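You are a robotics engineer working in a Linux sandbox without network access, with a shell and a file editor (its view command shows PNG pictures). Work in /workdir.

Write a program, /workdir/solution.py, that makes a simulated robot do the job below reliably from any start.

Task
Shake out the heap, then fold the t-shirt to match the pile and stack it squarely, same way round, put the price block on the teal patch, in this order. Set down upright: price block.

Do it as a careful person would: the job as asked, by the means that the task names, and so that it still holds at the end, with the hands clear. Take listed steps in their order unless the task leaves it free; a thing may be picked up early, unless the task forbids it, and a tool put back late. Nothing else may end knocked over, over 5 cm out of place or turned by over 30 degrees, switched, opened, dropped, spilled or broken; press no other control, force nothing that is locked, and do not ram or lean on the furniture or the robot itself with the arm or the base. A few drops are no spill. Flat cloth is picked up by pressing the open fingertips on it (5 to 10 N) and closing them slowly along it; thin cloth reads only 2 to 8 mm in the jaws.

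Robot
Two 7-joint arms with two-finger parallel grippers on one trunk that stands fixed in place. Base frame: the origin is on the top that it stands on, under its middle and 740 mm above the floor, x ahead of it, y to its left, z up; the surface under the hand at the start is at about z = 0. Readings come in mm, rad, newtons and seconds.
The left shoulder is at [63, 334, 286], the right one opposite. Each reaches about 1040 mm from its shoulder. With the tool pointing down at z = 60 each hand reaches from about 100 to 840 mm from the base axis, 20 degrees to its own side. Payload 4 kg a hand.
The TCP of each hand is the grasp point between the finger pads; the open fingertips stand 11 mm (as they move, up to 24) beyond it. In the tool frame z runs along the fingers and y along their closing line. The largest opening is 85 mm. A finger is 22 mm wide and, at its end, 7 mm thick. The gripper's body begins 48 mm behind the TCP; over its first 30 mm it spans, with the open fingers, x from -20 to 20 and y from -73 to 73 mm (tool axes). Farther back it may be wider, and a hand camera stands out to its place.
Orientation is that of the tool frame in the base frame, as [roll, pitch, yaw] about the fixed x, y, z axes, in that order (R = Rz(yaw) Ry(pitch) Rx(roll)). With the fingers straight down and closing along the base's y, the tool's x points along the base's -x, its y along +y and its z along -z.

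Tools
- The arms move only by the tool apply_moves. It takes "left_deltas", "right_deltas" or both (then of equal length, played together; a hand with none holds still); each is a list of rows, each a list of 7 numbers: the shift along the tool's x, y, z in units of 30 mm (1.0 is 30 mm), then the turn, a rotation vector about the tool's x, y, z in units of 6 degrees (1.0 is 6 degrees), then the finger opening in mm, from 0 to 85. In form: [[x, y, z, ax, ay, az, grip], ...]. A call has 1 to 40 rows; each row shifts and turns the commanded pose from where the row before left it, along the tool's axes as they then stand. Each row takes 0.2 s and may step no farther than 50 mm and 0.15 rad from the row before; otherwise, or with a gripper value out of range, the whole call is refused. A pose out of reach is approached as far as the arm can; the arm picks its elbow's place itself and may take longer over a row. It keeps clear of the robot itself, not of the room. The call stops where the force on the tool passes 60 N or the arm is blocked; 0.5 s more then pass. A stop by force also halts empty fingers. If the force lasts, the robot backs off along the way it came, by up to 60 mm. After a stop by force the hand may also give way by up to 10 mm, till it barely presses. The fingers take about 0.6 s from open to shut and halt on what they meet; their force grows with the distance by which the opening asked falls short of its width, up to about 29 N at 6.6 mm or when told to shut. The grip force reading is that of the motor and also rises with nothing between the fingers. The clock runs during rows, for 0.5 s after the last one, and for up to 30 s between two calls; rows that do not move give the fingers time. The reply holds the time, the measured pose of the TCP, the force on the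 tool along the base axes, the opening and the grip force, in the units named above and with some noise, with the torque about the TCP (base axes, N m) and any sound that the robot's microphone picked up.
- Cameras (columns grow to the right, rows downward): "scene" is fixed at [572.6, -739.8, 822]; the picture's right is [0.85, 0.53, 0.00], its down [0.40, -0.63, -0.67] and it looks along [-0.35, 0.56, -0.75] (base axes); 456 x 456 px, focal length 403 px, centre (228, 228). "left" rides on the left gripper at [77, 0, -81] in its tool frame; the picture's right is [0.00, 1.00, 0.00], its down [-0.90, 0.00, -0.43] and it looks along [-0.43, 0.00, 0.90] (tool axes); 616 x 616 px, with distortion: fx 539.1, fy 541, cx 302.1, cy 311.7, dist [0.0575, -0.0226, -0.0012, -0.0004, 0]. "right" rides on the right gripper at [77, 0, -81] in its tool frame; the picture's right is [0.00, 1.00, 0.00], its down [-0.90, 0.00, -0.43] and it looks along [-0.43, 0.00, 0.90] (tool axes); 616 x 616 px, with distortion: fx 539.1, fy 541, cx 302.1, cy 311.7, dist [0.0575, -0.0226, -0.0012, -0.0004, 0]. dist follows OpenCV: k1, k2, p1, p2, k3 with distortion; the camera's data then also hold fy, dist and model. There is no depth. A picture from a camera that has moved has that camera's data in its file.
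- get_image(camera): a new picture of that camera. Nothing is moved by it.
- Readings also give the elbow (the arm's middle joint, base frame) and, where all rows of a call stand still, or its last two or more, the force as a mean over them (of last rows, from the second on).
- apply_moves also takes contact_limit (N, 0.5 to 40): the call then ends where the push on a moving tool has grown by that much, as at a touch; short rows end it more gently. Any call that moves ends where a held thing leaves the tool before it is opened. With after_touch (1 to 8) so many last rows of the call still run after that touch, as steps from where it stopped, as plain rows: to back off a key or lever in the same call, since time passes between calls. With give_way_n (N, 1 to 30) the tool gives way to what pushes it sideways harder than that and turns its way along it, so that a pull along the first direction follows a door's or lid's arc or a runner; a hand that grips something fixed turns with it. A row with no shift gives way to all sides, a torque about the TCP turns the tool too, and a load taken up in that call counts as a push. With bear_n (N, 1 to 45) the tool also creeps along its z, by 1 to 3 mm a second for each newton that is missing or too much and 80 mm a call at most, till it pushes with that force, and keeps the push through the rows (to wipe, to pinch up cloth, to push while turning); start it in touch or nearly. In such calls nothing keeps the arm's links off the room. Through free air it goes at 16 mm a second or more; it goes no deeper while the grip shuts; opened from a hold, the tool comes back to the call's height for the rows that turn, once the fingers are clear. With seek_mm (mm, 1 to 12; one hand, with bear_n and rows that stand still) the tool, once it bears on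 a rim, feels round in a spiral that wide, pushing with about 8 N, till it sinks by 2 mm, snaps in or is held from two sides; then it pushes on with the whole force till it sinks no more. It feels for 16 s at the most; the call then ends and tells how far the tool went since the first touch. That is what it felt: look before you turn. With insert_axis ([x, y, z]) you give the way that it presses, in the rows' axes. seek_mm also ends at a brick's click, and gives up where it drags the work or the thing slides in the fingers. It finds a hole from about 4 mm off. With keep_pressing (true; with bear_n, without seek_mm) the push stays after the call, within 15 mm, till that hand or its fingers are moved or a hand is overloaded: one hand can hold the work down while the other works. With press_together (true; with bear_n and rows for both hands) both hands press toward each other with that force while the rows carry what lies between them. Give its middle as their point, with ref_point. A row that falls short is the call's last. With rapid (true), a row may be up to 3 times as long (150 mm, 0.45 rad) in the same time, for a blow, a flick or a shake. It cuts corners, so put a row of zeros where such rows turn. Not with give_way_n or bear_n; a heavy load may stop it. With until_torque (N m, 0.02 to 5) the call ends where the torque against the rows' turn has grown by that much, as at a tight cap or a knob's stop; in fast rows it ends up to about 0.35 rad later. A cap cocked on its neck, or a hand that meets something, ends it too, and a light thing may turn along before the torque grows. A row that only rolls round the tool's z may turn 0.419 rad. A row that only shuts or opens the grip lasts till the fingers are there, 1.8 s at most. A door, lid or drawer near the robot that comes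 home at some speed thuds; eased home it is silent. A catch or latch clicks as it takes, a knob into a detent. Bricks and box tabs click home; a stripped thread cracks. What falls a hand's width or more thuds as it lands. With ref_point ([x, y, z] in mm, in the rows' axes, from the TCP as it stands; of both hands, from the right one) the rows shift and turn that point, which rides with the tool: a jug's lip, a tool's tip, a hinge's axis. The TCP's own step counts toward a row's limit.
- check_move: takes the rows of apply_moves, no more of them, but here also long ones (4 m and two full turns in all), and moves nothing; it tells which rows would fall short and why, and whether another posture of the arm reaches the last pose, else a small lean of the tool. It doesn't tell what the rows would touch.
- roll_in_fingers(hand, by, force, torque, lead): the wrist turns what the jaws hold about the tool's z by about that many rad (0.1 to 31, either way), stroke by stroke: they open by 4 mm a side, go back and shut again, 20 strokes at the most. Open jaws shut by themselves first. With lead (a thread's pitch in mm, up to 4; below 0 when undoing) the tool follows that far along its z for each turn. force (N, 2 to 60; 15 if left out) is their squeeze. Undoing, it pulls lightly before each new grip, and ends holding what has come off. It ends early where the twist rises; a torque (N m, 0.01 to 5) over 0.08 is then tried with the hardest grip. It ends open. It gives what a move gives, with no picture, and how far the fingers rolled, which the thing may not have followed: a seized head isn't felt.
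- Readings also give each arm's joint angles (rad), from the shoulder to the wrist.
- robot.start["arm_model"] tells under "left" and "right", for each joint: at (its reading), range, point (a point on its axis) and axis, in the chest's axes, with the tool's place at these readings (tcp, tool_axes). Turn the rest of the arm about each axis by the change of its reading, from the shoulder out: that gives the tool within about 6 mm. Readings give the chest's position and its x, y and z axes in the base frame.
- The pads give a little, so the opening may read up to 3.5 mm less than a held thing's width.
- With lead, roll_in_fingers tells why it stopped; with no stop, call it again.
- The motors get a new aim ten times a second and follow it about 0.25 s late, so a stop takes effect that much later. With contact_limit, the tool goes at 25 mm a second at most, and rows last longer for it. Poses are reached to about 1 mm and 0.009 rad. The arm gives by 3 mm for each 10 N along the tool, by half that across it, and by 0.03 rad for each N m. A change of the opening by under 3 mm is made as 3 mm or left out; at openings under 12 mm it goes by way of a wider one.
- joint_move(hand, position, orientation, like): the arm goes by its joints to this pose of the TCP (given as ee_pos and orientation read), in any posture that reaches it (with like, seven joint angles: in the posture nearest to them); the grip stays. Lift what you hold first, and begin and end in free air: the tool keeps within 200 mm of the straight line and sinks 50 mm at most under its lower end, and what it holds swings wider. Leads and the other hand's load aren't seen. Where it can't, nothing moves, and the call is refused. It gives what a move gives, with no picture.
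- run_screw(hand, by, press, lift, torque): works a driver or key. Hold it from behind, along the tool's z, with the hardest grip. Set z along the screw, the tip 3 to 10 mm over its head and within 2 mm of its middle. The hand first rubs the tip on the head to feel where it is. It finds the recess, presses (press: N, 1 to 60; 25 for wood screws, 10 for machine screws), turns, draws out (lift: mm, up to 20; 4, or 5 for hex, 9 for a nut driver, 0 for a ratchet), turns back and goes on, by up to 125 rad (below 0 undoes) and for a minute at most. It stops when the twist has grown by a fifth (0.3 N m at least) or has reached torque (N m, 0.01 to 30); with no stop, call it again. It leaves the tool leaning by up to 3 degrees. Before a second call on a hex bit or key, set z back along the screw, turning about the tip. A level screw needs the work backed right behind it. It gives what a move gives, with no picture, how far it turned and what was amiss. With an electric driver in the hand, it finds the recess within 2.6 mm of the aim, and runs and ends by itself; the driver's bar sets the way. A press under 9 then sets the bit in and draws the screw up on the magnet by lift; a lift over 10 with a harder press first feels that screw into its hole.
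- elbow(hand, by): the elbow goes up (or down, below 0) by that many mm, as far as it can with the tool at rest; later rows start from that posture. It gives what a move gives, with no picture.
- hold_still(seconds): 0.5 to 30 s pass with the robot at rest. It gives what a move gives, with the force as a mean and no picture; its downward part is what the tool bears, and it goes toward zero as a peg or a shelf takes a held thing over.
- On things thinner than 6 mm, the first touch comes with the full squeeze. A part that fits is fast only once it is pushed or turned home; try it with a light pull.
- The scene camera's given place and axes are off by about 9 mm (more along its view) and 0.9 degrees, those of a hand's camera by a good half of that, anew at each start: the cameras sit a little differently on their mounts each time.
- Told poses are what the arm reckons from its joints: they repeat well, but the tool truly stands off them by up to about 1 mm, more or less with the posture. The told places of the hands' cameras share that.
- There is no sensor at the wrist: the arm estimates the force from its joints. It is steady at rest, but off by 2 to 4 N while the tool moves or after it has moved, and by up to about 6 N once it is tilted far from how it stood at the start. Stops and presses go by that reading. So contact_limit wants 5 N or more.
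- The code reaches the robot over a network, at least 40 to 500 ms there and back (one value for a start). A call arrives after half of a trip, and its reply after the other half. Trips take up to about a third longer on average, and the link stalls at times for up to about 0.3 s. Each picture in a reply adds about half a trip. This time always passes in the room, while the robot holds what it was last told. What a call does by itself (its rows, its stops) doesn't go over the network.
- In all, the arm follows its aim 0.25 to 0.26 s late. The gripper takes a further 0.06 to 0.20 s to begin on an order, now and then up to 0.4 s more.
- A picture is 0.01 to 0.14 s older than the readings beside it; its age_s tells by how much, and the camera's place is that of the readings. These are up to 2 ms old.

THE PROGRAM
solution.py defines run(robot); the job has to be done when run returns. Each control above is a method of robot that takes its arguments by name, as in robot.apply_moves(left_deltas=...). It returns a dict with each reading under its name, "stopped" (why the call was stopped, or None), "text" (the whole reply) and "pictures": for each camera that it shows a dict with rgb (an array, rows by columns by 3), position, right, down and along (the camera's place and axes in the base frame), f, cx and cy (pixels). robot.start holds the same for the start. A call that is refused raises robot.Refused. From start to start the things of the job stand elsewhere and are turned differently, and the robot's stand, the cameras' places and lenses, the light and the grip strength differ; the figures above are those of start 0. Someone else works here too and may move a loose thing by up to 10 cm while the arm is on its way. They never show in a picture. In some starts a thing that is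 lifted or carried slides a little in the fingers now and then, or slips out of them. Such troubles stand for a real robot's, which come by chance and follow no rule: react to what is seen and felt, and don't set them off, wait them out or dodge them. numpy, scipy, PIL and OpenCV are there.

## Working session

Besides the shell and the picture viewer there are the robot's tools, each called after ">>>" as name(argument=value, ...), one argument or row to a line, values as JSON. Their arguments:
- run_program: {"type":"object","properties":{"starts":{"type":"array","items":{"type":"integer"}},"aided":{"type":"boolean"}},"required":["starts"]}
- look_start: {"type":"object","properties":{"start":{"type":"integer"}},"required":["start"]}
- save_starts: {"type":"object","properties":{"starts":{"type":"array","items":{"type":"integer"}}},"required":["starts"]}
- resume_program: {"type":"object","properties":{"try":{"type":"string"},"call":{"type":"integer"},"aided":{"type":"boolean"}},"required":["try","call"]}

Start 0 reads:
time: 0.0
left_ee_pos: [542.0, -45.1, 295.9]
left_orientation: [3.141, 0.0, -3.14]
left_force: [0.0, 0.0, 0.0]
left_wrist_torque: [0.0, 0.0, 0.0]
left_gripper_width: 85.1
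left_finger_force: 0.1
left_joint angles: [0.602, 0.792, -0.169, 0.714, 0.12, 1.642, 2.426]
left_elbow: [309.1, 165.0, 582.2]
right_ee_pos: [359.8, -513.6, 349.9]
right_orientation: [-3.141, 0.0, -3.141]
right_force: [0.0, 0.0, 0.0]
right_wrist_torque: [0.0, 0.0, 0.0]
right_gripper_width: 85.1
right_finger_force: 0.0
right_joint angles: [-0.08, 0.093, 0.529, 1.634, -0.047, 1.428, -2.527]
right_elbow: [101.8, -340.0, 703.9]
chest position: [-0.0, 0.1, 285.9]
chest axes: [[1.0, 0.0, 0.0], [0.0, 1.0, 0.0], [0.0, 0.0, 1.0]]
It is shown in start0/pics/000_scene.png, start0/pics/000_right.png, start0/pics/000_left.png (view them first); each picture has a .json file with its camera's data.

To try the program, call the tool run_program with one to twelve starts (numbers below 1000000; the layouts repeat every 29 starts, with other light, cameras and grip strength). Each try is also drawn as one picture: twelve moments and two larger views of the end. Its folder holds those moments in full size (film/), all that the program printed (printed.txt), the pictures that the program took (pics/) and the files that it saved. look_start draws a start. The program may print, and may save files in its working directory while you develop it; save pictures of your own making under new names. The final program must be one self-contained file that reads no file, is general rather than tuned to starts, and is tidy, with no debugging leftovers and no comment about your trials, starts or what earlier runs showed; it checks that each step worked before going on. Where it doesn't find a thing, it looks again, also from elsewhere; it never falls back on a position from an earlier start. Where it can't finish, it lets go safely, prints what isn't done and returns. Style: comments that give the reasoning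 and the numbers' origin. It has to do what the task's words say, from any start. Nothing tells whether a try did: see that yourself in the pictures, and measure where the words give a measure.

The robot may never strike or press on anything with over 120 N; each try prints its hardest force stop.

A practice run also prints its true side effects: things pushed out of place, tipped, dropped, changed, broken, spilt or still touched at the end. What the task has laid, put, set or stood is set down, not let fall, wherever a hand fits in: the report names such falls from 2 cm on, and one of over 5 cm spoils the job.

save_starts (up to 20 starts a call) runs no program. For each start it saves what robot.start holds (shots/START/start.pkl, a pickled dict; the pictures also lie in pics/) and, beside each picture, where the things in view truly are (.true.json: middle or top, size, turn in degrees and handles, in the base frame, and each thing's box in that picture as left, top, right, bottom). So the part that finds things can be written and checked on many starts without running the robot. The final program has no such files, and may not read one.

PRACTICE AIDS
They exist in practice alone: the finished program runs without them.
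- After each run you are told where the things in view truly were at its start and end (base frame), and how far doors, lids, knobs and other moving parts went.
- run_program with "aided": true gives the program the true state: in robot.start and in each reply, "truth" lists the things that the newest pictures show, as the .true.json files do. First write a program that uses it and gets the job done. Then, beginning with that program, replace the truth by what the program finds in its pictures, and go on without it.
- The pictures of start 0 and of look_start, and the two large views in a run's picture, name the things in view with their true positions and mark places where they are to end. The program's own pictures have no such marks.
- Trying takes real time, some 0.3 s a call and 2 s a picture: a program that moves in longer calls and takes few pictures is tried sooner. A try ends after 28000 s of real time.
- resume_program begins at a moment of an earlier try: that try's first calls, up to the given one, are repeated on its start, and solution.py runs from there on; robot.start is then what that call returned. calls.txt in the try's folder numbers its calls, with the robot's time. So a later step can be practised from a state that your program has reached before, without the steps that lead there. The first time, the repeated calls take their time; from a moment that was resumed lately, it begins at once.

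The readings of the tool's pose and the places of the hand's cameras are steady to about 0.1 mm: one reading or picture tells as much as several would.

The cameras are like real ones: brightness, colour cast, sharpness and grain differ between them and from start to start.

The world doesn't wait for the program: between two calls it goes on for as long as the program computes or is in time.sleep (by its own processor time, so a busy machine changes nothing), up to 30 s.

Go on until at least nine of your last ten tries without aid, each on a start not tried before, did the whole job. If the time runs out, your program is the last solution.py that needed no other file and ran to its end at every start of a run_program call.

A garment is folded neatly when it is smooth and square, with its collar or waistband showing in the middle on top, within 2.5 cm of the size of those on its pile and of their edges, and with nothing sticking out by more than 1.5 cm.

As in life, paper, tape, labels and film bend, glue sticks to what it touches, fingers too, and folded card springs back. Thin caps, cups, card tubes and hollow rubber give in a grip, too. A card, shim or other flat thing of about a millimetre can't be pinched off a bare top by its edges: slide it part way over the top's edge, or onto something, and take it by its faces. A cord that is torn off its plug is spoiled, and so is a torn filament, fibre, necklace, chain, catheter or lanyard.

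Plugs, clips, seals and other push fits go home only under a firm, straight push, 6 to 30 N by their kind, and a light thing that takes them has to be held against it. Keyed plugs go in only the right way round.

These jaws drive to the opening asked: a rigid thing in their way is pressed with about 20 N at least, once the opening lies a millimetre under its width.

```bash
cd /workdir; ls -laR . | head -50; cat start0/pics/*.json; nproc; free -g; python3 -c "import cv2, scipy, numpy; print(cv2.__version__, scipy.__version__, numpy.__version__)"; pip list 2>/dev/null
```

```text
.:
total 16
drwxr-xr-x  4 agent agent 4096 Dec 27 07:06 .
drwxr-xr-x 22 root  root  4096 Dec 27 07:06 ..
drwxr-xr-x  2 agent agent 4096 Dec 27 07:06 pics
drwxr-xr-x  3 agent agent 4096 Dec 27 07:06 start0

./pics:
total 8
drwxr-xr-x 2 agent agent 4096 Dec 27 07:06 .
drwxr-xr-x 4 agent agent 4096 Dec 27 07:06 ..

./start0:
total 12
drwxr-xr-x 3 agent agent 4096 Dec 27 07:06 .
drwxr-xr-x 4 agent agent 4096 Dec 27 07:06 ..
drwxr-xr-x 2 agent agent 4096 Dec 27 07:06 pics

./start0/pics:
total 1072
drwxr-xr-x 2 agent agent   4096 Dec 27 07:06 .
drwxr-xr-x 3 agent agent   4096 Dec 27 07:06 ..
-rw-r--r-- 1 agent agent    271 Jan  1  1970 000_left.json
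-rw-r--r-- 1 agent agent 358234 Jan  1  1970 000_left.png
-rw-r--r-- 1 agent agent    273 Jan  1  1970 000_right.json
-rw-r--r-- 1 agent agent 427957 Jan  1  1970 000_right.png
-rw-r--r-- 1 agent agent    194 Jan  1  1970 000_scene.json
-rw-r--r-- 1 agent agent 283268 Jan  1  1970 000_scene.png
{"position": [465.2, -45.2, 377.2], "right": [-0.0014, 1.0, 0.0007], "down": [0.9029, 0.001, 0.4299], "along": [0.4299, 0.0013, -0.9029], "f": 539.1, "cx": 302.1, "cy": 311.7, "fy": 541.0, "dist": [0.0575, -0.0226, -0.0012, -0.0004, 0], "model": "radial", "age_s": 0.042}{"position": [282.8, -513.9, 431.4], "right": [0.0004, 1.0, 0.0005], "down": [0.9029, -0.0006, 0.4297], "along": [0.4297, 0.0003, -0.9029], "f": 539.1, "cx": 302.1, "cy": 311.7, "fy": 541.0, "dist": [0.0575, -0.0226, -0.0012, -0.0004, 0], "model": "radial", "age_s": 0.023}{"position": [572.6, -739.8, 822.0], "right": [0.8466, 0.5323, 0.0], "down": [0.3968, -0.6312, -0.6664], "along": [-0.3547, 0.5642, -0.7456], "f": 402.7, "cx": 228.0, "cy": 228.0, "age_s": 0.09}2
               total        used        free      shared  buff/cache   available
Mem:               3           0           3           0           0           3
Swap:              0           0           0
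4.12.0 1.16.1 2.3.5
```

View /workdir/start0/pics/000_scene.png

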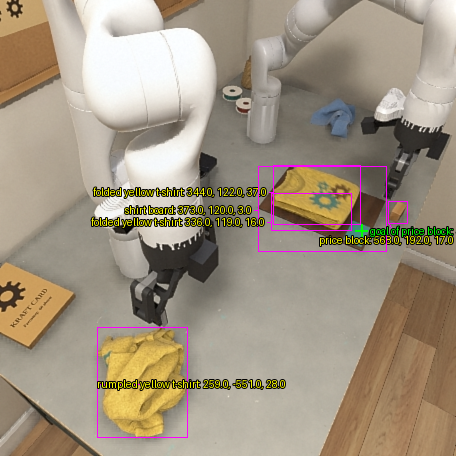

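View /workdir/start0/pics/000_right.png

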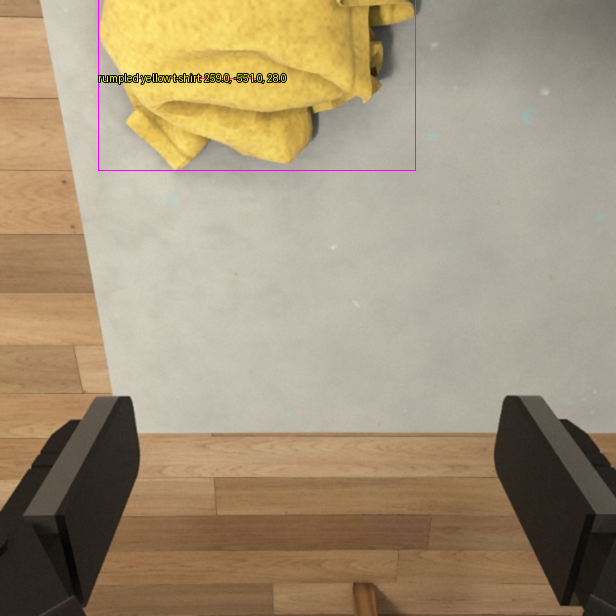

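View /workdir/start0/pics/000_left.png

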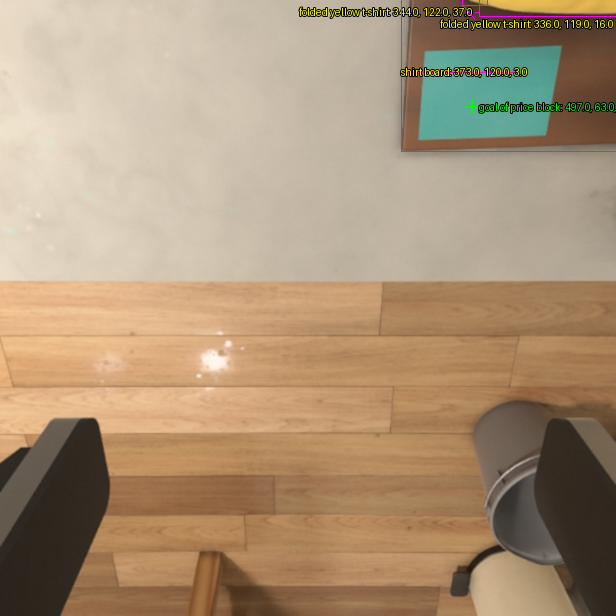

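>>> save_starts(
  starts=[0,1,2,3,4,5,6,7,8,9,10,11,12,13,14,15,16,17,18,19],
)

```text
shots/0: start.pkl, pics/000_scene.true.json, pics/000_right.true.json, pics/000_left.true.json
shots/1: start.pkl, pics/000_scene.true.json, pics/000_right.true.json, pics/000_left.true.json
shots/2: start.pkl, pics/000_scene.true.json, pics/000_right.true.json, pics/000_left.true.json
shots/3: start.pkl, pics/000_scene.true.json, pics/000_right.true.json, pics/000_left.true.json
shots/4: start.pkl, pics/000_scene.true.json, pics/000_right.true.json, pics/000_left.true.json
shots/5: start.pkl, pics/000_scene.true.json, pics/000_right.true.json, pics/000_left.true.json
shots/6: start.pkl, pics/000_scene.true.json, pics/000_right.true.json, pics/000_left.true.json
shots/7: start.pkl, pics/000_scene.true.json, pics/000_right.true.json, pics/000_left.true.json
shots/8: start.pkl, pics/000_scene.true.json, pics/000_right.true.json, pics/000_left.true.json
shots/9: start.pkl, pics/000_scene.true.json, pics/000_right.true.json, pics/000_left.true.json
shots/10: start.pkl, pics/000_scene.true.json, pics/000_right.true.json, pics/000_left.true.json
shots/11: start.pkl, pics/000_scene.true.json, pics/000_right.true.json, pics/000_left.true.json
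shots/12: start.pkl, pics/000_scene.true.json, pics/000_right.true.json, pics/000_left.true.json
shots/13: start.pkl, pics/000_scene.true.json, pics/000_right.true.json, pics/000_left.true.json
shots/14: start.pkl, pics/000_scene.true.json, pics/000_right.true.json, pics/000_left.true.json
shots/15: start.pkl, pics/000_scene.true.json, pics/000_right.true.json, pics/000_left.true.json
shots/16: start.pkl, pics/000_scene.true.json, pics/000_right.true.json, pics/000_left.true.json
shots/17: start.pkl, pics/000_scene.true.json, pics/000_right.true.json, pics/000_left.true.json
shots/18: start.pkl, pics/000_scene.true.json, pics/000_right.true.json, pics/000_left.true.json
shots/19: start.pkl, pics/000_scene.true.json, pics/000_right.true.json, pics/000_left.true.json
```

>>> save_starts(
  starts=[20,21,22,23,24,25,26,27,28,29,30,31,32,33,34,35,36,37,38,39],
)

```text
shots/20: start.pkl, pics/000_scene.true.json, pics/000_right.true.json, pics/000_left.true.json
shots/21: start.pkl, pics/000_scene.true.json, pics/000_right.true.json, pics/000_left.true.json
shots/22: start.pkl, pics/000_scene.true.json, pics/000_right.true.json, pics/000_left.true.json
shots/23: start.pkl, pics/000_scene.true.json, pics/000_right.true.json, pics/000_left.true.json
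shots/24: start.pkl, pics/000_scene.true.json, pics/000_right.true.json, pics/000_left.true.json
shots/25: start.pkl, pics/000_scene.true.json, pics/000_right.true.json, pics/000_left.true.json
shots/26: start.pkl, pics/000_scene.true.json, pics/000_right.true.json, pics/000_left.true.json
shots/27: start.pkl, pics/000_scene.true.json, pics/000_right.true.json, pics/000_left.true.json
shots/28: start.pkl, pics/000_scene.true.json, pics/000_right.true.json, pics/000_left.true.json
shots/29: start.pkl, pics/000_scene.true.json, pics/000_right.true.json, pics/000_left.true.json
shots/30: start.pkl, pics/000_scene.true.json, pics/000_right.true.json, pics/000_left.true.json
shots/31: start.pkl, pics/000_scene.true.json, pics/000_right.true.json, pics/000_left.true.json
shots/32: start.pkl, pics/000_scene.true.json, pics/000_right.true.json, pics/000_left.true.json
shots/33: start.pkl, pics/000_scene.true.json, pics/000_right.true.json, pics/000_left.true.json
shots/34: start.pkl, pics/000_scene.true.json, pics/000_right.true.json, pics/000_left.true.json
shots/35: start.pkl, pics/000_scene.true.json, pics/000_right.true.json, pics/000_left.true.json
shots/36: start.pkl, pics/000_scene.true.json, pics/000_right.true.json, pics/000_left.true.json
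shots/37: start.pkl, pics/000_scene.true.json, pics/000_right.true.json, pics/000_left.true.json
shots/38: start.pkl, pics/000_scene.true.json, pics/000_right.true.json, pics/000_left.true.json
shots/39: start.pkl, pics/000_scene.true.json, pics/000_right.true.json, pics/000_left.true.json
```

```bash
cd /workdir; ls shots/0 shots/0/pics; cat shots/0/pics/000_scene.true.json; echo; python3 -c "
import pickle
s=pickle.load(open('shots/0/start.pkl','rb'))
for k,v in s.items():
    if k=='pictures':
        for c,p in v.items():
            print(c,{a:(b if a!='rgb' else b.shape) for a,b in p.items()})
    else: print(k,repr(v))
"
mkdir -p tmp
python3 -c "
from PIL import Image
import pickle
for b in range(3):
    W=Image.new('RGB',(456*4,456*3))
    for i in range(12):
        s=pickle.load(open(f'shots/{b*12+i}/start.pkl','rb'))
        im=Image.fromarray(s['pictures']['scene']['rgb'])
        W.paste(im,(456*(i%4),456*(i//4)))
    W.save(f'tmp/m{b}.png')
"; which gcc g++ cc clang; python3 --version; python3 -c "import matplotlib"; python3 -c "import numba"; python3 -c "import mujoco"; python3 -c "import skimage"; python3 -c "import sklearn"; python3 -c "import torch"
```

```text
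shots/0:
pics
start.pkl

shots/0/pics:
000_left.json
000_left.png
000_left.true.json
000_right.json
000_right.png
000_right.true.json
000_scene.json
000_scene.png
000_scene.true.json
{"time_s": 0.0, "things": [{"name": "rumpled yellow t-shirt", "centre": [259.0, -551.0, 28.0], "corners": [[361.0, -614.0, 13.0], [259.0, -439.0, 11.0], [137.0, -520.0, 7.0], [270.0, -650.0, 38.0]], "top_z": 73.0, "own_corners": [[324.0, -559.0, 2.0], [283.0, -477.0, 2.0], [249.0, -455.0, 1.0], [315.0, -626.0, 1.0]], "lies_open": 0.2, "neck": [158.0, -545.0, 2.0], "box": [97, 327, 187, 437]}, {"name": "price block", "centre": [568.0, 192.0, 17.0], "size": [50.0, 26.0, 34.0], "yaw": 85.0, "tilt": 0, "foot_top_z": [0.0, 34.0], "box": [388, 201, 407, 223]}, {"name": "teal patch", "top": [497.0, 63.0, 6.0], "size": [80.0, 50.0], "yaw": 91.0}, {"name": "folded yellow t-shirt", "centre": [344.0, 122.0, 37.0], "size": [189.0, 229.0, 21.0], "yaw": 92.0, "tilt": 0, "foot_top_z": [27.0, 48.0], "box": [273, 165, 360, 224]}, {"name": "shirt board", "centre": [373.0, 120.0, 3.0], "size": [220.0, 310.0, 6.0], "yaw": 91.0, "tilt": 0, "foot_top_z": [0.0, 6.0], "box": [258, 166, 386, 251]}, {"name": "folded yellow t-shirt", "centre": [336.0, 119.0, 16.0], "size": [189.0, 229.0, 21.0], "yaw": 91.0, "tilt": 0, "foot_top_z": [4.0, 28.0], "box": [271, 193, 351, 230]}]}
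stopped None
text 'time: 0.0\nleft_ee_pos: [542.0, -45.1, 295.9]\nleft_orientation: [3.141, 0.0, -3.14]\nleft_force: [0.0, 0.0, 0.0]\nleft_wrist_torque: [0.0, 0.0, 0.0]\nleft_gripper_width: 85.1\nleft_finger_force: 0.1\nleft_joint angles: [0.602, 0.792, -0.169, 0.714, 0.12, 1.642, 2.426]\nleft_elbow: [309.1, 165.0, 582.2]\nright_ee_pos: [359.8, -513.6, 349.9]\nright_orientation: [-3.141, 0.0, -3.141]\nright_force: [0.0, 0.0, 0.0]\nright_wrist_torque: [0.0, 0.0, 0.0]\nright_gripper_width: 85.1\nright_finger_force: 0.0\nright_joint angles: [-0.08, 0.093, 0.529, 1.634, -0.047, 1.428, -2.527]\nright_elbow: [101.8, -340.0, 703.9]\nchest position: [-0.0, 0.1, 285.9]\nchest axes: [[1.0, 0.0, 0.0], [0.0, 1.0, 0.0], [0.0, 0.0, 1.0]]'
time 0.0
left_ee_pos [542.0, -45.1, 295.9]
left_orientation [3.141, 0.0, -3.14]
left_force [0.0, 0.0, 0.0]
left_wrist_torque [0.0, 0.0, 0.0]
left_gripper_width 85.1
left_finger_force 0.1
left_joint angles [0.602, 0.792, -0.169, 0.714, 0.12, 1.642, 2.426]
left_elbow [309.1, 165.0, 582.2]
right_ee_pos [359.8, -513.6, 349.9]
right_orientation [-3.141, 0.0, -3.141]
right_force [0.0, 0.0, 0.0]
right_wrist_torque [0.0, 0.0, 0.0]
right_gripper_width 85.1
right_finger_force 0.0
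right_joint angles [-0.08, 0.093, 0.529, 1.634, -0.047, 1.428, -2.527]
right_elbow [101.8, -340.0, 703.9]
chest position [-0.0, 0.1, 285.9]
chest axes [[1.0, 0.0, 0.0], [0.0, 1.0, 0.0], [0.0, 0.0, 1.0]]
scene {'position': array([ 572.6, -739.8,  822. ]), 'right': array([0.8466, 0.5323, 0.    ]), 'down': array([ 0.3968, -0.6312, -0.6664]), 'along': array([-0.3547,  0.5642, -0.7456]), 'f': 402.7, 'cx': 228.0, 'cy': 228.0, 'age_s': 0.09, 'rgb': (456, 456, 3)}
right {'position': array([ 282.8, -513.9,  431.4]), 'right': array([4.e-04, 1.e+00, 5.e-04]), 'down': array([ 9.029e-01, -6.000e-04,  4.297e-01]), 'along': array([ 4.297e-01,  3.000e-04, -9.029e-01]), 'f': 539.1, 'cx': 302.1, 'cy': 311.7, 'fy': 541.0, 'dist': array([ 0.0575, -0.0226, -0.0012, -0.0004,  0.    ]), 'model': 'radial', 'age_s': 0.023, 'rgb': (616, 616, 3)}
left {'position': array([465.2, -45.2, 377.2]), 'right': array([-1.4e-03,  1.0e+00,  7.0e-04]), 'down': array([0.9029, 0.001 , 0.4299]), 'along': array([ 0.4299,  0.0013, -0.9029]), 'f': 539.1, 'cx': 302.1, 'cy': 311.7, 'fy': 541.0, 'dist': array([ 0.0575, -0.0226, -0.0012, -0.0004,  0.    ]), 'model': 'radial', 'age_s': 0.042, 'rgb': (616, 616, 3)}
arm_model {'left': {'at': [0.60284, 0.79203, -0.16947, 0.71401, 0.12113, 1.64218, 2.42601], 'range': [[-3.05433, 3.05433], [-2.19911, 2.19911], [-3.05433, 3.05433], [0.03491, 2.53073], [-3.05433, 3.05433], [-2.04204, 2.04204], [-3.05433, 3.05433]], 'point': [[60.0, 330.0, -128.3], [63.0, 334.4, 0.0], [190.0, 254.8, 147.8], [309.2, 165.1, 296.3], [462.2, 24.2, 311.9], [541.9, -45.1, 319.5], [541.8, -45.1, 152.0]], 'axis': [[0.0, 0.0, -1.0], [0.567, 0.8237, 0.0], [0.5864, -0.4036, 0.7023], [0.6564, 0.7448, -0.12], [0.754, -0.6531, 0.0713], [0.6547, 0.7559, 0.0006], [0.0003, 0.0005, -1.0]], 'slides': [False, False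, False, False, False, False, False], 'tcp': [541.9, -45.0, 10.0], 'tool_axes': [[-1.0, -0.0019, -0.0003], [-0.0019, 1.0, 0.0005], [0.0003, 0.0005, -1.0]]}, 'right': {'at': [-0.08116, 0.09303, 0.52831, 1.6331, -0.0473, 1.42803, -2.52724], 'range': [[-3.05433, 3.05433], [-2.19911, 2.19911], [-3.05433, 3.05433], [0.03491, 2.53073], [-3.05433, 3.05433], [-2.04204, 2.04204], [-3.05433, 3.05433]], 'point': [[60.0, -330.0, -128.3], [59.6, -335.4, 0.0], [78.5, -343.3, 209.5], [101.6, -339.6, 418.7], [273.9, -453.3, 388.8], [359.6, -513.6, 373.7], [359.8, -513.5, 206.2]], 'axis': [[0.0, 0.0, 1.0], [0.0811, 0.9967, 0.0], [-0.0926, 0.0075, -0.9957], [0.5702, 0.8202, -0.0468], [-0.8089, 0.5705, 0.1421], [0.5764, 0.8172, 0.0001], [-0.0001, 0.0, 1.0]], 'slides': [False, False, False, False, False, False, False], 'tcp': [359.8, -513.5, 64.2], 'tool_axes': [[-1.0, 0.0, -0.0001], [0.0, 1.0, 0.0], [0.0001, 0.0, -1.0]]}}
Python 3.13.15which: no gcc in (/usr/local/sbin:/usr/local/bin:/usr/sbin:/usr/bin:/sbin:/bin)
which: no g++ in (/usr/local/sbin:/usr/local/bin:/usr/sbin:/usr/bin:/sbin:/bin)
which: no cc in (/usr/local/sbin:/usr/local/bin:/usr/sbin:/usr/bin:/sbin:/bin)
which: no clang in (/usr/local/sbin:/usr/local/bin:/usr/sbin:/usr/bin:/sbin:/bin)
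Traceback (most recent call last):
  File "<string>", line 1, in <module>
    import matplotlib
ModuleNotFoundError: No module named 'matplotlib'
Traceback (most recent call last):
  File "<string>", line 1, in <module>
    import numba
ModuleNotFoundError: No module named 'numba'
Traceback (most recent call last):
  File "<string>", line 1, in <module>
    import skimage
ModuleNotFoundError: No module named 'skimage'
Traceback (most recent call last):
  File "<string>", line 1, in <module>
    import sklearn
ModuleNotFoundError: No module named 'sklearn'
Traceback (most recent call last):
  File "<string>", line 1, in <module>
    import torch
ModuleNotFoundError: No module named 'torch'
```

View /workdir/tmp/m0.png

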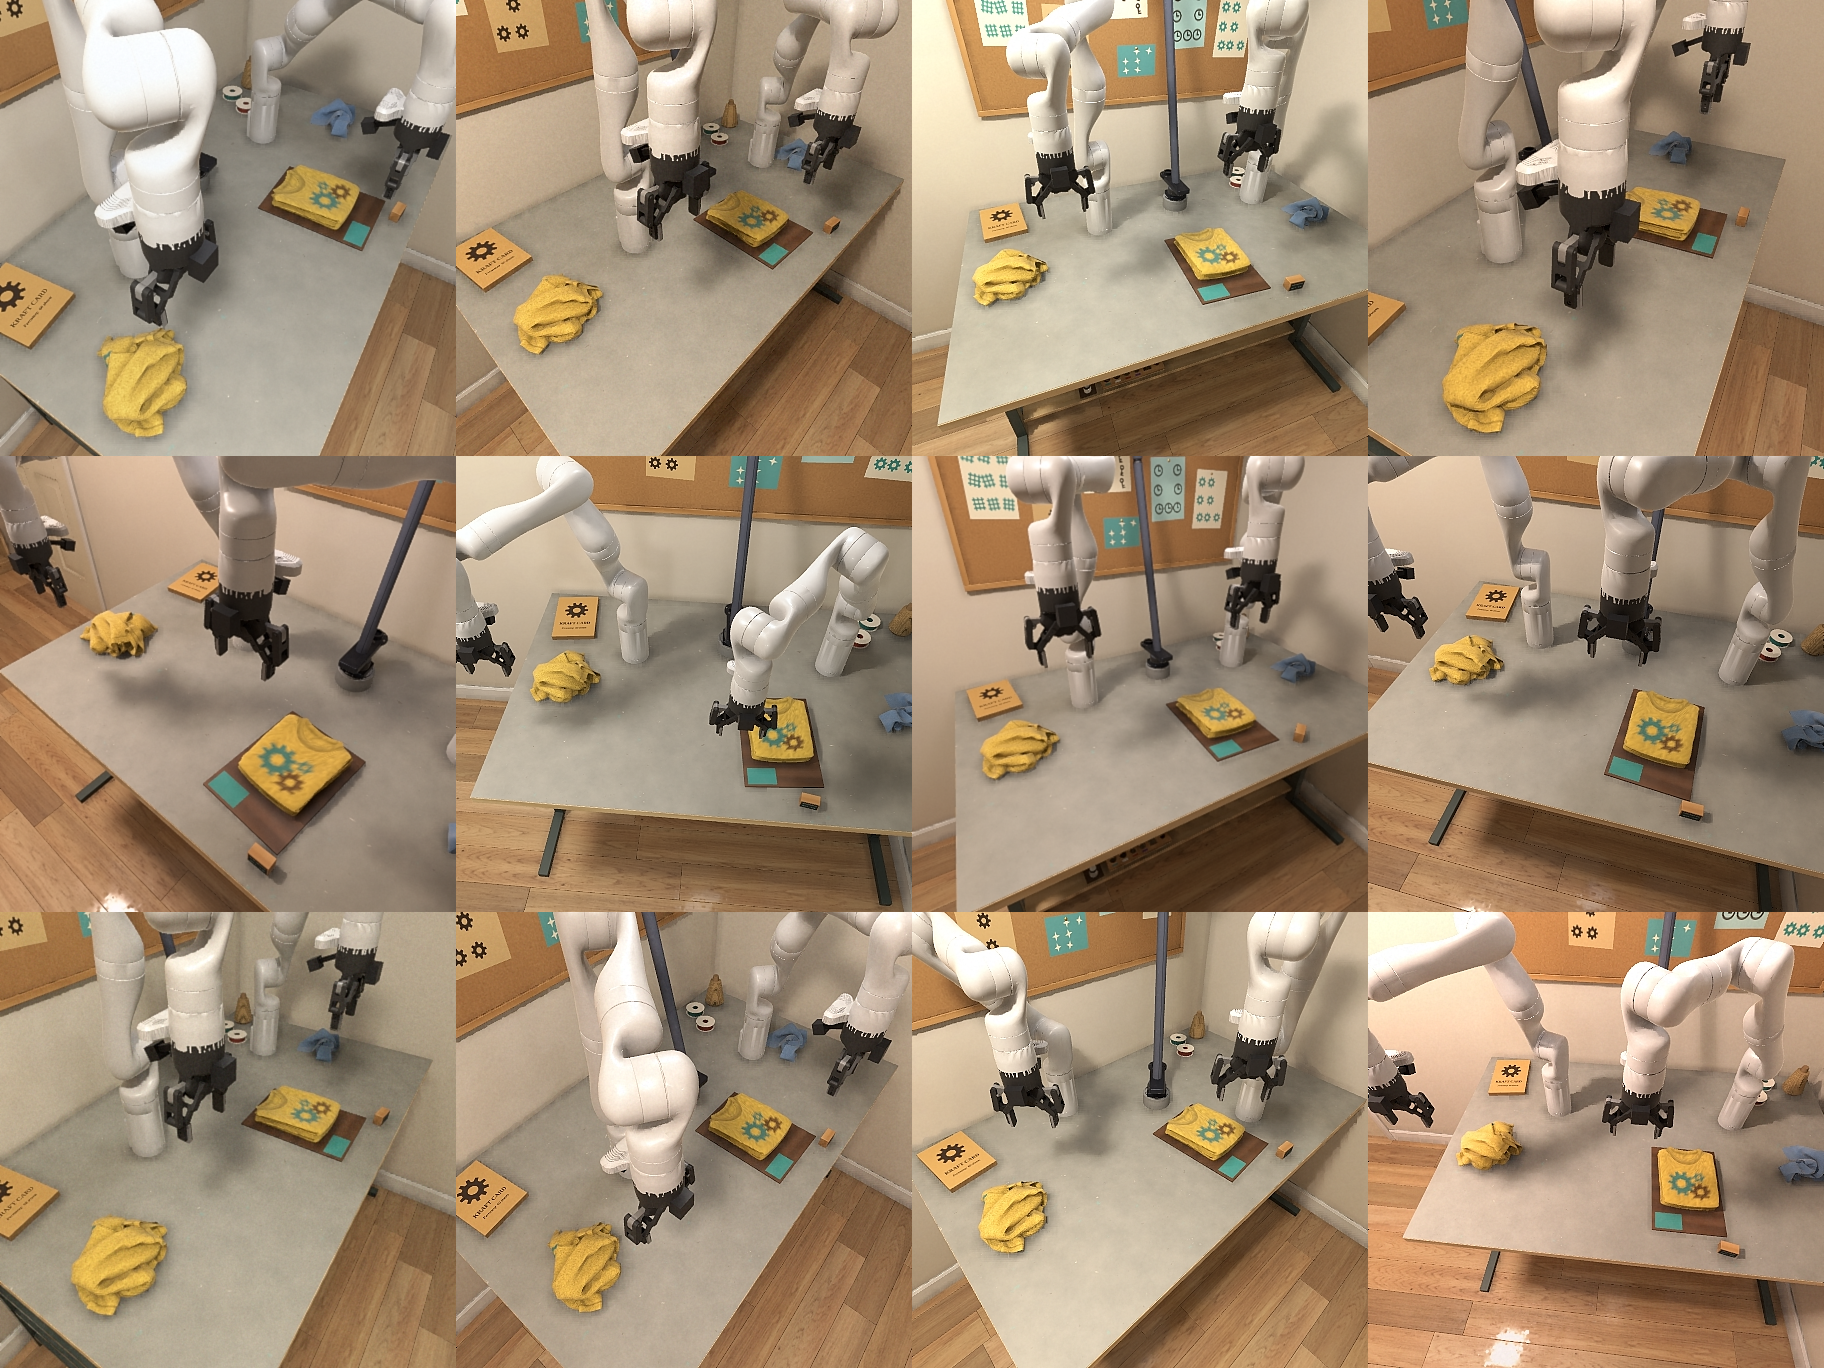

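View /workdir/tmp/m1.png

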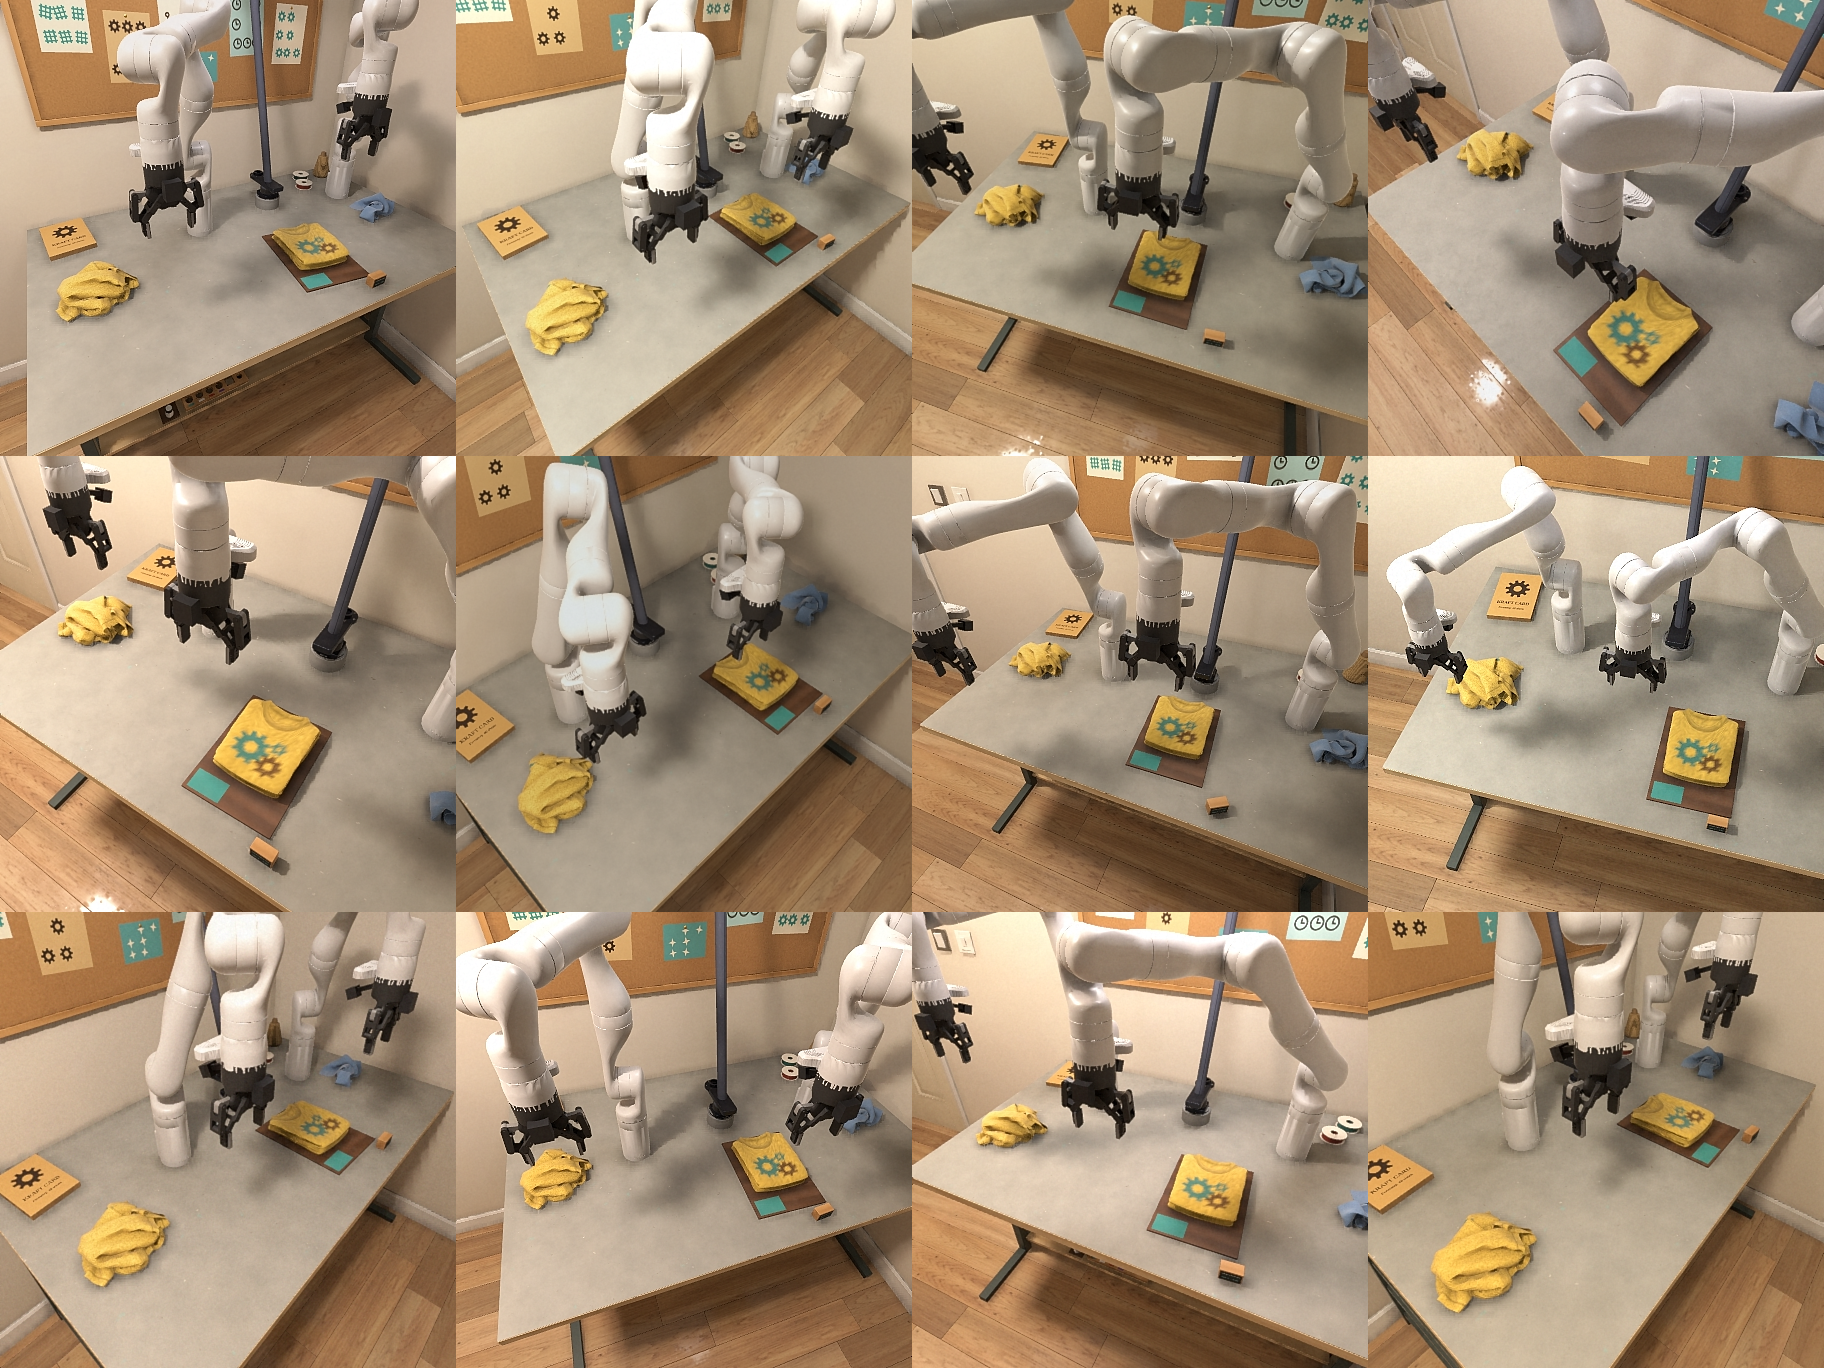

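```bash
cd /workdir; python3 -c "
import pickle,json
for i in range(40):
    t={}
    for c in ['scene','left','right']:
        for th in json.load(open(f'shots/{i}/pics/000_{c}.true.json'))['things']:
            k=th['name']+('%d'%(th['centre'][2]>25) if 'folded' in th['name'] else '')
            t[k]=th
    s=pickle.load(open(f'shots/{i}/start.pkl','rb'))
    h=t['rumpled yellow t-shirt']; b=t.get('price block',{}); p=t.get('teal patch',{}); f=t.get('folded yellow t-shirt1',{})
    I=lambda v:[int(x) for x in v] if v else None
    print(i,I(h['centre']),I(h['neck']),h['top_z'],'|',I(b.get('centre')),b.get('yaw'),'|',I(p.get('top')),p.get('yaw'),'|',I(f.get('centre')),f.get('yaw'),I(f.get('size')),'| cam',I(list(s['pictures']['scene']['position'])),int(s['pictures']['scene']['f']))
print(set(t))
for i in range(0,40,4):
    s=pickle.load(open(f'shots/{i}/start.pkl','rb'))
    print(s['left_ee_pos'],s['right_ee_pos'],s['left_orientation'],s['right_orientation'],s['arm_model']['left']['point'][0],s['arm_model']['right']['point'][0],s['chest position'],s['pictures']['left']['f'],s['pictures']['left']['rgb'].shape)
    for th in json.load(open(f'shots/{i}/pics/000_scene.true.json'))['things']:
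        if 'rumpled' in th['name']: print('   ',th['own_corners'])
"
```

```text
0 [259, -551, 28] [158, -545, 2] 73.0 | [568, 192, 17] 85.0 | [497, 63, 6] 91.0 | [344, 122, 37] 92.0 [189, 229, 21] | cam [572, -739, 822] 402
1 [114, -630, 28] [21, -588, 2] 73.0 | [456, 133, 17] 85.0 | [390, -90, 6] 88.0 | [240, -24, 37] 89.0 [189, 229, 21] | cam [712, -801, 745] 358
2 [233, -649, 28] [132, -639, 2] 73.0 | [545, 137, 17] 86.0 | [490, -97, 6] 87.0 | [342, -28, 37] 88.0 [189, 229, 21] | cam [1050, -504, 694] 326
3 [262, -625, 28] [166, -591, 2] 73.0 | [561, 94, 17] 91.0 | [496, -63, 6] 93.0 | [341, -10, 37] 94.0 [189, 229, 21] | cam [628, -971, 639] 417
4 [305, -647, 28] [209, -616, 2] 73.0 | [568, 110, 17] 90.0 | [489, -40, 6] 84.0 | [344, 36, 37] 85.0 [189, 229, 21] | cam [835, 268, 798] 406
5 [198, -539, 28] [97, -529, 2] 73.0 | [568, 213, 17] 80.0 | [497, 90, 6] 94.0 | [342, 140, 37] 95.0 [189, 229, 21] | cam [1143, -101, 1163] 461
6 [225, -579, 28] [125, -560, 2] 73.0 | [548, 179, 17] 124.0 | [492, -50, 6] 87.0 | [343, 19, 37] 88.0 [189, 229, 21] | cam [1020, -570, 641] 328
7 [235, -515, 28] [134, -508, 2] 73.0 | [562, 215, 17] 88.0 | [485, 48, 6] 85.0 | [340, 123, 37] 85.0 [189, 229, 21] | cam [940, 45, 825] 355
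8 [254, -634, 28] [161, -593, 2] 73.0 | [568, 128, 17] 81.0 | [503, -55, 6] 91.0 | [350, 3, 37] 92.0 [189, 229, 21] | cam [694, -888, 723] 388
9 [170, -618, 28] [68, -626, 2] 73.0 | [468, 110, 17] 90.0 | [403, -63, 6] 89.0 | [252, 0, 37] 90.0 [189, 229, 21] | cam [565, -706, 918] 375
10 [524, -376, 28] [469, -462, 2] 73.0 | [254, 406, 17] 134.0 | [323, 235, 6] 140.0 | [178, 158, 37] 141.0 [189, 229, 21] | cam [1037, -11, 791] 348
11 [281, -539, 28] [182, -514, 2] 73.0 | [566, 242, 17] 79.0 | [493, 80, 6] 90.0 | [341, 142, 37] 90.0 [189, 229, 21] | cam [913, -97, 908] 316
12 [244, -718, 28] [148, -685, 2] 73.0 | [568, 10, 17] 90.0 | [485, -139, 6] 83.0 | [343, -59, 37] 83.0 [189, 229, 21] | cam [1039, -718, 661] 336
13 [218, -653, 28] [118, -635, 2] 73.0 | [468, 124, 17] 84.0 | [402, -29, 6] 92.0 | [249, 29, 37] 92.0 [189, 229, 21] | cam [790, -720, 750] 334
14 [163, -613, 28] [73, -566, 2] 73.0 | [442, 141, 17] 94.0 | [398, -99, 6] 89.0 | [248, -34, 37] 89.0 [189, 229, 21] | cam [886, 65, 833] 342
15 [238, -655, 28] [139, -630, 2] 73.0 | [566, 92, 17] 89.0 | [496, -19, 6] 88.0 | [347, 49, 37] 88.0 [189, 229, 21] | cam [671, 207, 931] 401
16 [243, -639, 28] [142, -638, 2] 73.0 | [567, 125, 17] 89.0 | [503, -51, 6] 91.0 | [351, 9, 37] 91.0 [189, 229, 21] | cam [848, 235, 828] 423
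17 [239, -518, 28] [139, -503, 2] 73.0 | [554, 200, 17] 89.0 | [493, 80, 6] 90.0 | [341, 142, 37] 90.0 [189, 229, 21] | cam [888, -748, 1122] 497
18 [108, -626, 28] [21, -574, 2] 73.0 | [463, 141, 17] 121.0 | [392, -77, 6] 92.0 | [239, -21, 37] 92.0 [189, 229, 21] | cam [944, 114, 784] 332
19 [287, -524, 28] [201, -470, 2] 73.0 | [568, 210, 17] 90.0 | [506, 72, 6] 90.0 | [354, 132, 37] 91.0 [189, 229, 21] | cam [1328, 156, 1468] 626
20 [197, -616, 28] [108, -567, 2] 73.0 | [505, 126, 17] 90.0 | [440, -32, 6] 88.0 | [290, 34, 37] 89.0 [189, 229, 21] | cam [731, -825, 726] 366
21 [99, -596, 28] [-3, -596, 2] 73.0 | [467, 125, 17] 93.0 | [396, -4, 6] 88.0 | [247, 64, 37] 88.0 [189, 229, 21] | cam [831, -419, 843] 335
22 [327, -541, 28] [226, -555, 2] 73.0 | [564, 239, 17] 95.0 | [492, 76, 6] 92.0 | [338, 132, 37] 93.0 [189, 229, 21] | cam [1019, 205, 674] 342
23 [298, -650, 28] [211, -597, 2] 73.0 | [561, 115, 17] 85.0 | [494, -35, 6] 91.0 | [342, 24, 37] 91.0 [189, 229, 21] | cam [763, -863, 691] 373
24 [247, -422, 28] [146, -414, 2] 73.0 | [562, 282, 17] 90.0 | [491, 175, 6] 86.0 | [344, 247, 37] 87.0 [189, 229, 21] | cam [838, -393, 867] 336
25 [320, -564, 28] [230, -517, 2] 73.0 | [565, 180, 17] 91.0 | [502, 57, 6] 93.0 | [347, 112, 37] 93.0 [189, 229, 21] | cam [975, -64, 804] 326
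26 [238, -748, 28] [137, -765, 2] 73.0 | [568, 10, 17] 90.0 | [501, -129, 6] 88.0 | [351, -61, 37] 88.0 [189, 229, 21] | cam [1598, -293, 1320] 625
27 [142, -599, 28] [47, -564, 2] 73.0 | [518, 143, 17] 87.0 | [438, 24, 6] 86.0 | [291, 98, 37] 86.0 [189, 229, 21] | cam [826, 151, 849] 377
28 [319, -538, 28] [223, -507, 2] 73.0 | [568, 204, 17] 97.0 | [491, 43, 6] 86.0 | [344, 116, 37] 86.0 [189, 229, 21] | cam [867, -1043, 869] 524
29 [259, -551, 28] [158, -545, 2] 73.0 | [568, 192, 17] 85.0 | [497, 63, 6] 91.0 | [344, 122, 37] 92.0 [189, 229, 21] | cam [582, -891, 624] 386
30 [114, -630, 28] [21, -588, 2] 73.0 | [456, 133, 17] 85.0 | [390, -90, 6] 88.0 | [240, -24, 37] 89.0 [189, 229, 21] | cam [963, -835, 1095] 541
31 [233, -649, 28] [132, -639, 2] 73.0 | [545, 137, 17] 86.0 | [490, -97, 6] 87.0 | [342, -28, 37] 88.0 [189, 229, 21] | cam [816, -969, 1104] 559
32 [262, -624, 28] [166, -591, 2] 73.0 | [561, 94, 17] 91.0 | [496, -63, 6] 93.0 | [341, -10, 37] 94.0 [189, 229, 21] | cam [870, 270, 750] 442
33 [305, -647, 28] [209, -616, 2] 73.0 | [568, 110, 17] 90.0 | [489, -40, 6] 84.0 | [344, 36, 37] 85.0 [189, 229, 21] | cam [998, 46, 772] 362
34 [198, -539, 28] [97, -529, 2] 73.0 | [568, 213, 17] 80.0 | [497, 90, 6] 94.0 | [342, 141, 37] 95.0 [189, 229, 21] | cam [811, 255, 846] 390
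35 [225, -579, 28] [125, -560, 2] 73.0 | [547, 180, 17] 124.0 | [492, -50, 6] 87.0 | [343, 19, 37] 88.0 [189, 229, 21] | cam [744, -740, 785] 367
36 [235, -515, 28] [134, -508, 2] 73.0 | [562, 215, 17] 88.0 | [485, 48, 6] 85.0 | [340, 123, 37] 85.0 [189, 229, 21] | cam [1037, 160, 661] 332
37 [254, -634, 28] [161, -593, 2] 73.0 | [568, 128, 17] 81.0 | [503, -55, 6] 91.0 | [350, 3, 37] 92.0 [189, 229, 21] | cam [1181, -410, 1131] 471
38 [170, -618, 28] [68, -626, 2] 73.0 | [468, 110, 17] 90.0 | [403, -63, 6] 89.0 | [252, 0, 37] 90.0 [189, 229, 21] | cam [770, -667, 811] 335
39 [525, -376, 28] [470, -462, 2] 73.0 | [254, 406, 17] 134.0 | [323, 235, 6] 140.0 | [178, 159, 37] 141.0 [189, 229, 21] | cam [980, 124, 847] 332
{'folded yellow t-shirt0', 'teal patch', 'shirt board', 'rumpled yellow t-shirt', 'folded yellow t-shirt1', 'price block'}
[542.0, -45.1, 295.9] [359.8, -513.6, 349.9] [3.141, 0.0, -3.14] [-3.141, 0.0, -3.141] [60.0, 330.0, -128.3] [60.0, -330.0, -128.3] [-0.0, 0.1, 285.9] 539.1 (616, 616, 3)
    [[324.0, -559.0, 2.0], [283.0, -477.0, 2.0], [249.0, -455.0, 1.0], [315.0, -626.0, 1.0]]
[459.4, -31.4, 367.7] [481.3, -608.4, 260.4] [-3.141, 0.003, 3.141] [3.141, 0.0, 3.14] [60.0, 330.0, -128.3] [60.0, -330.0, -128.3] [-0.0, -0.1, 285.8] 539.1 (616, 616, 3)
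    [[366.0, -672.0, 2.0], [347.0, -582.0, 2.0], [320.0, -552.0, 1.0], [340.0, -734.0, 1.0]]
[455.5, -65.8, 367.6] [385.2, -495.1, 338.4] [-3.142, 0.0, -3.14] [-3.141, 0.002, -3.142] [60.0, 330.0, -128.3] [60.0, -330.0, -128.3] [-0.0, 0.0, 285.6] 539.1 (616, 616, 3)
    [[311.0, -665.0, 2.0], [302.0, -574.0, 2.0], [279.0, -541.0, 1.0], [279.0, -724.0, 1.0]]
[458.3, -40.0, 366.6] [462.8, -553.8, 293.1] [3.141, 0.0, 3.141] [-3.141, 0.0, -3.141] [60.0, 330.0, -128.3] [60.0, -330.0, -128.3] [-0.2, 0.0, 285.8] 539.1 (616, 616, 3)
    [[304.0, -744.0, 2.0], [287.0, -654.0, 2.0], [261.0, -623.0, 1.0], [277.0, -806.0, 1.0]]
[454.5, -71.3, 367.5] [361.8, -446.9, 357.9] [3.141, 0.0, 3.142] [3.14, 0.0, 3.14] [60.0, 330.0, -128.3] [60.0, -330.0, -128.3] [-0.0, 0.0, 285.7] 539.1 (616, 616, 3)
    [[309.0, -645.0, 2.0], [264.0, -565.0, 2.0], [229.0, -544.0, 1.0], [302.0, -712.0, 1.0]]
[459.9, -10.2, 367.9] [396.0, -417.8, 318.4] [-3.142, 0.002, 3.14] [3.141, 0.0, -3.141] [60.0, 330.0, -128.3] [60.0, -330.0, -128.3] [-0.0, 0.1, 285.8] 539.1 (616, 616, 3)
    [[252.0, -651.0, 2.0], [250.0, -560.0, 2.0], [229.0, -525.0, 1.0], [215.0, -708.0, 1.0]]
[453.0, 78.5, 338.9] [417.3, -349.4, 276.3] [3.141, 0.0, 3.141] [-3.141, 0.003, 3.141] [60.0, 330.0, -128.3] [60.0, -330.0, -128.3] [0.0, 0.2, 285.9] 539.1 (616, 616, 3)
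    [[312.0, -432.0, 2.0], [273.0, -349.0, 2.0], [239.0, -326.0, 1.0], [301.0, -498.0, 1.0]]
[543.5, -3.3, 286.3] [436.9, -552.2, 273.2] [3.141, 0.0, 3.142] [-3.142, 0.0, 3.14] [60.0, 330.0, -128.3] [60.0, -330.0, -128.3] [-0.0, 0.1, 285.7] 539.1 (616, 616, 3)
    [[380.0, -563.0, 2.0], [361.0, -473.0, 2.0], [334.0, -443.0, 1.0], [354.0, -625.0, 1.0]]
[459.1, -29.1, 367.4] [443.0, -465.6, 356.2] [3.141, 0.0, 3.142] [3.141, 0.002, -3.141] [60.0, 330.0, -128.3] [60.0, -330.0, -128.3] [-0.1, 0.0, 285.8] 539.1 (616, 616, 3)
    [[322.0, -651.0, 2.0], [306.0, -561.0, 2.0], [279.0, -529.0, 1.0], [295.0, -712.0, 1.0]]
[454.7, -68.9, 367.6] [435.2, -613.7, 285.8] [-3.141, 0.0, 3.141] [-3.14, 0.0, -3.141] [60.0, 330.0, -128.3] [60.0, -330.0, -128.3] [0.1, 0.1, 286.0] 539.1 (616, 616, 3)
    [[300.0, -524.0, 2.0], [260.0, -442.0, 2.0], [226.0, -419.0, 1.0], [290.0, -591.0, 1.0]]
```

>>> look_start(
  start=10,
)

```text
time: 0.0
left_ee_pos: [421.4, 183.1, 340.8]
left_orientation: [-3.142, 0.0, -3.14]
left_force: [0.0, 0.0, 0.0]
left_wrist_torque: [0.0, 0.0, 0.0]
left_gripper_width: 85.0
left_finger_force: 0.1
left_joint angles: [-0.061, 0.236, -0.569, 1.52, 0.127, 1.422, 2.627]
left_elbow: [154.2, 341.9, 695.9]
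right_ee_pos: [469.0, -275.5, 288.9]
right_orientation: [-3.141, 0.002, 3.142]
right_force: [0.0, 0.0, 0.0]
right_wrist_torque: [0.0, 0.0, 0.0]
right_gripper_width: 85.0
right_finger_force: 0.1
right_joint angles: [-0.689, 0.675, -1.454, 1.574, 0.674, 1.494, 2.349]
right_elbow: [252.1, -503.0, 618.1]
chest position: [-0.1, -0.0, 285.7]
chest axes: [[1.0, 0.0004, 0.0], [-0.0004, 1.0, 0.0], [0.0, 0.0, 1.0]]
pictures: runs/003_start10/pics/000_scene.png, runs/003_start10/pics/000_right.png, runs/003_start10/pics/000_left.png
```

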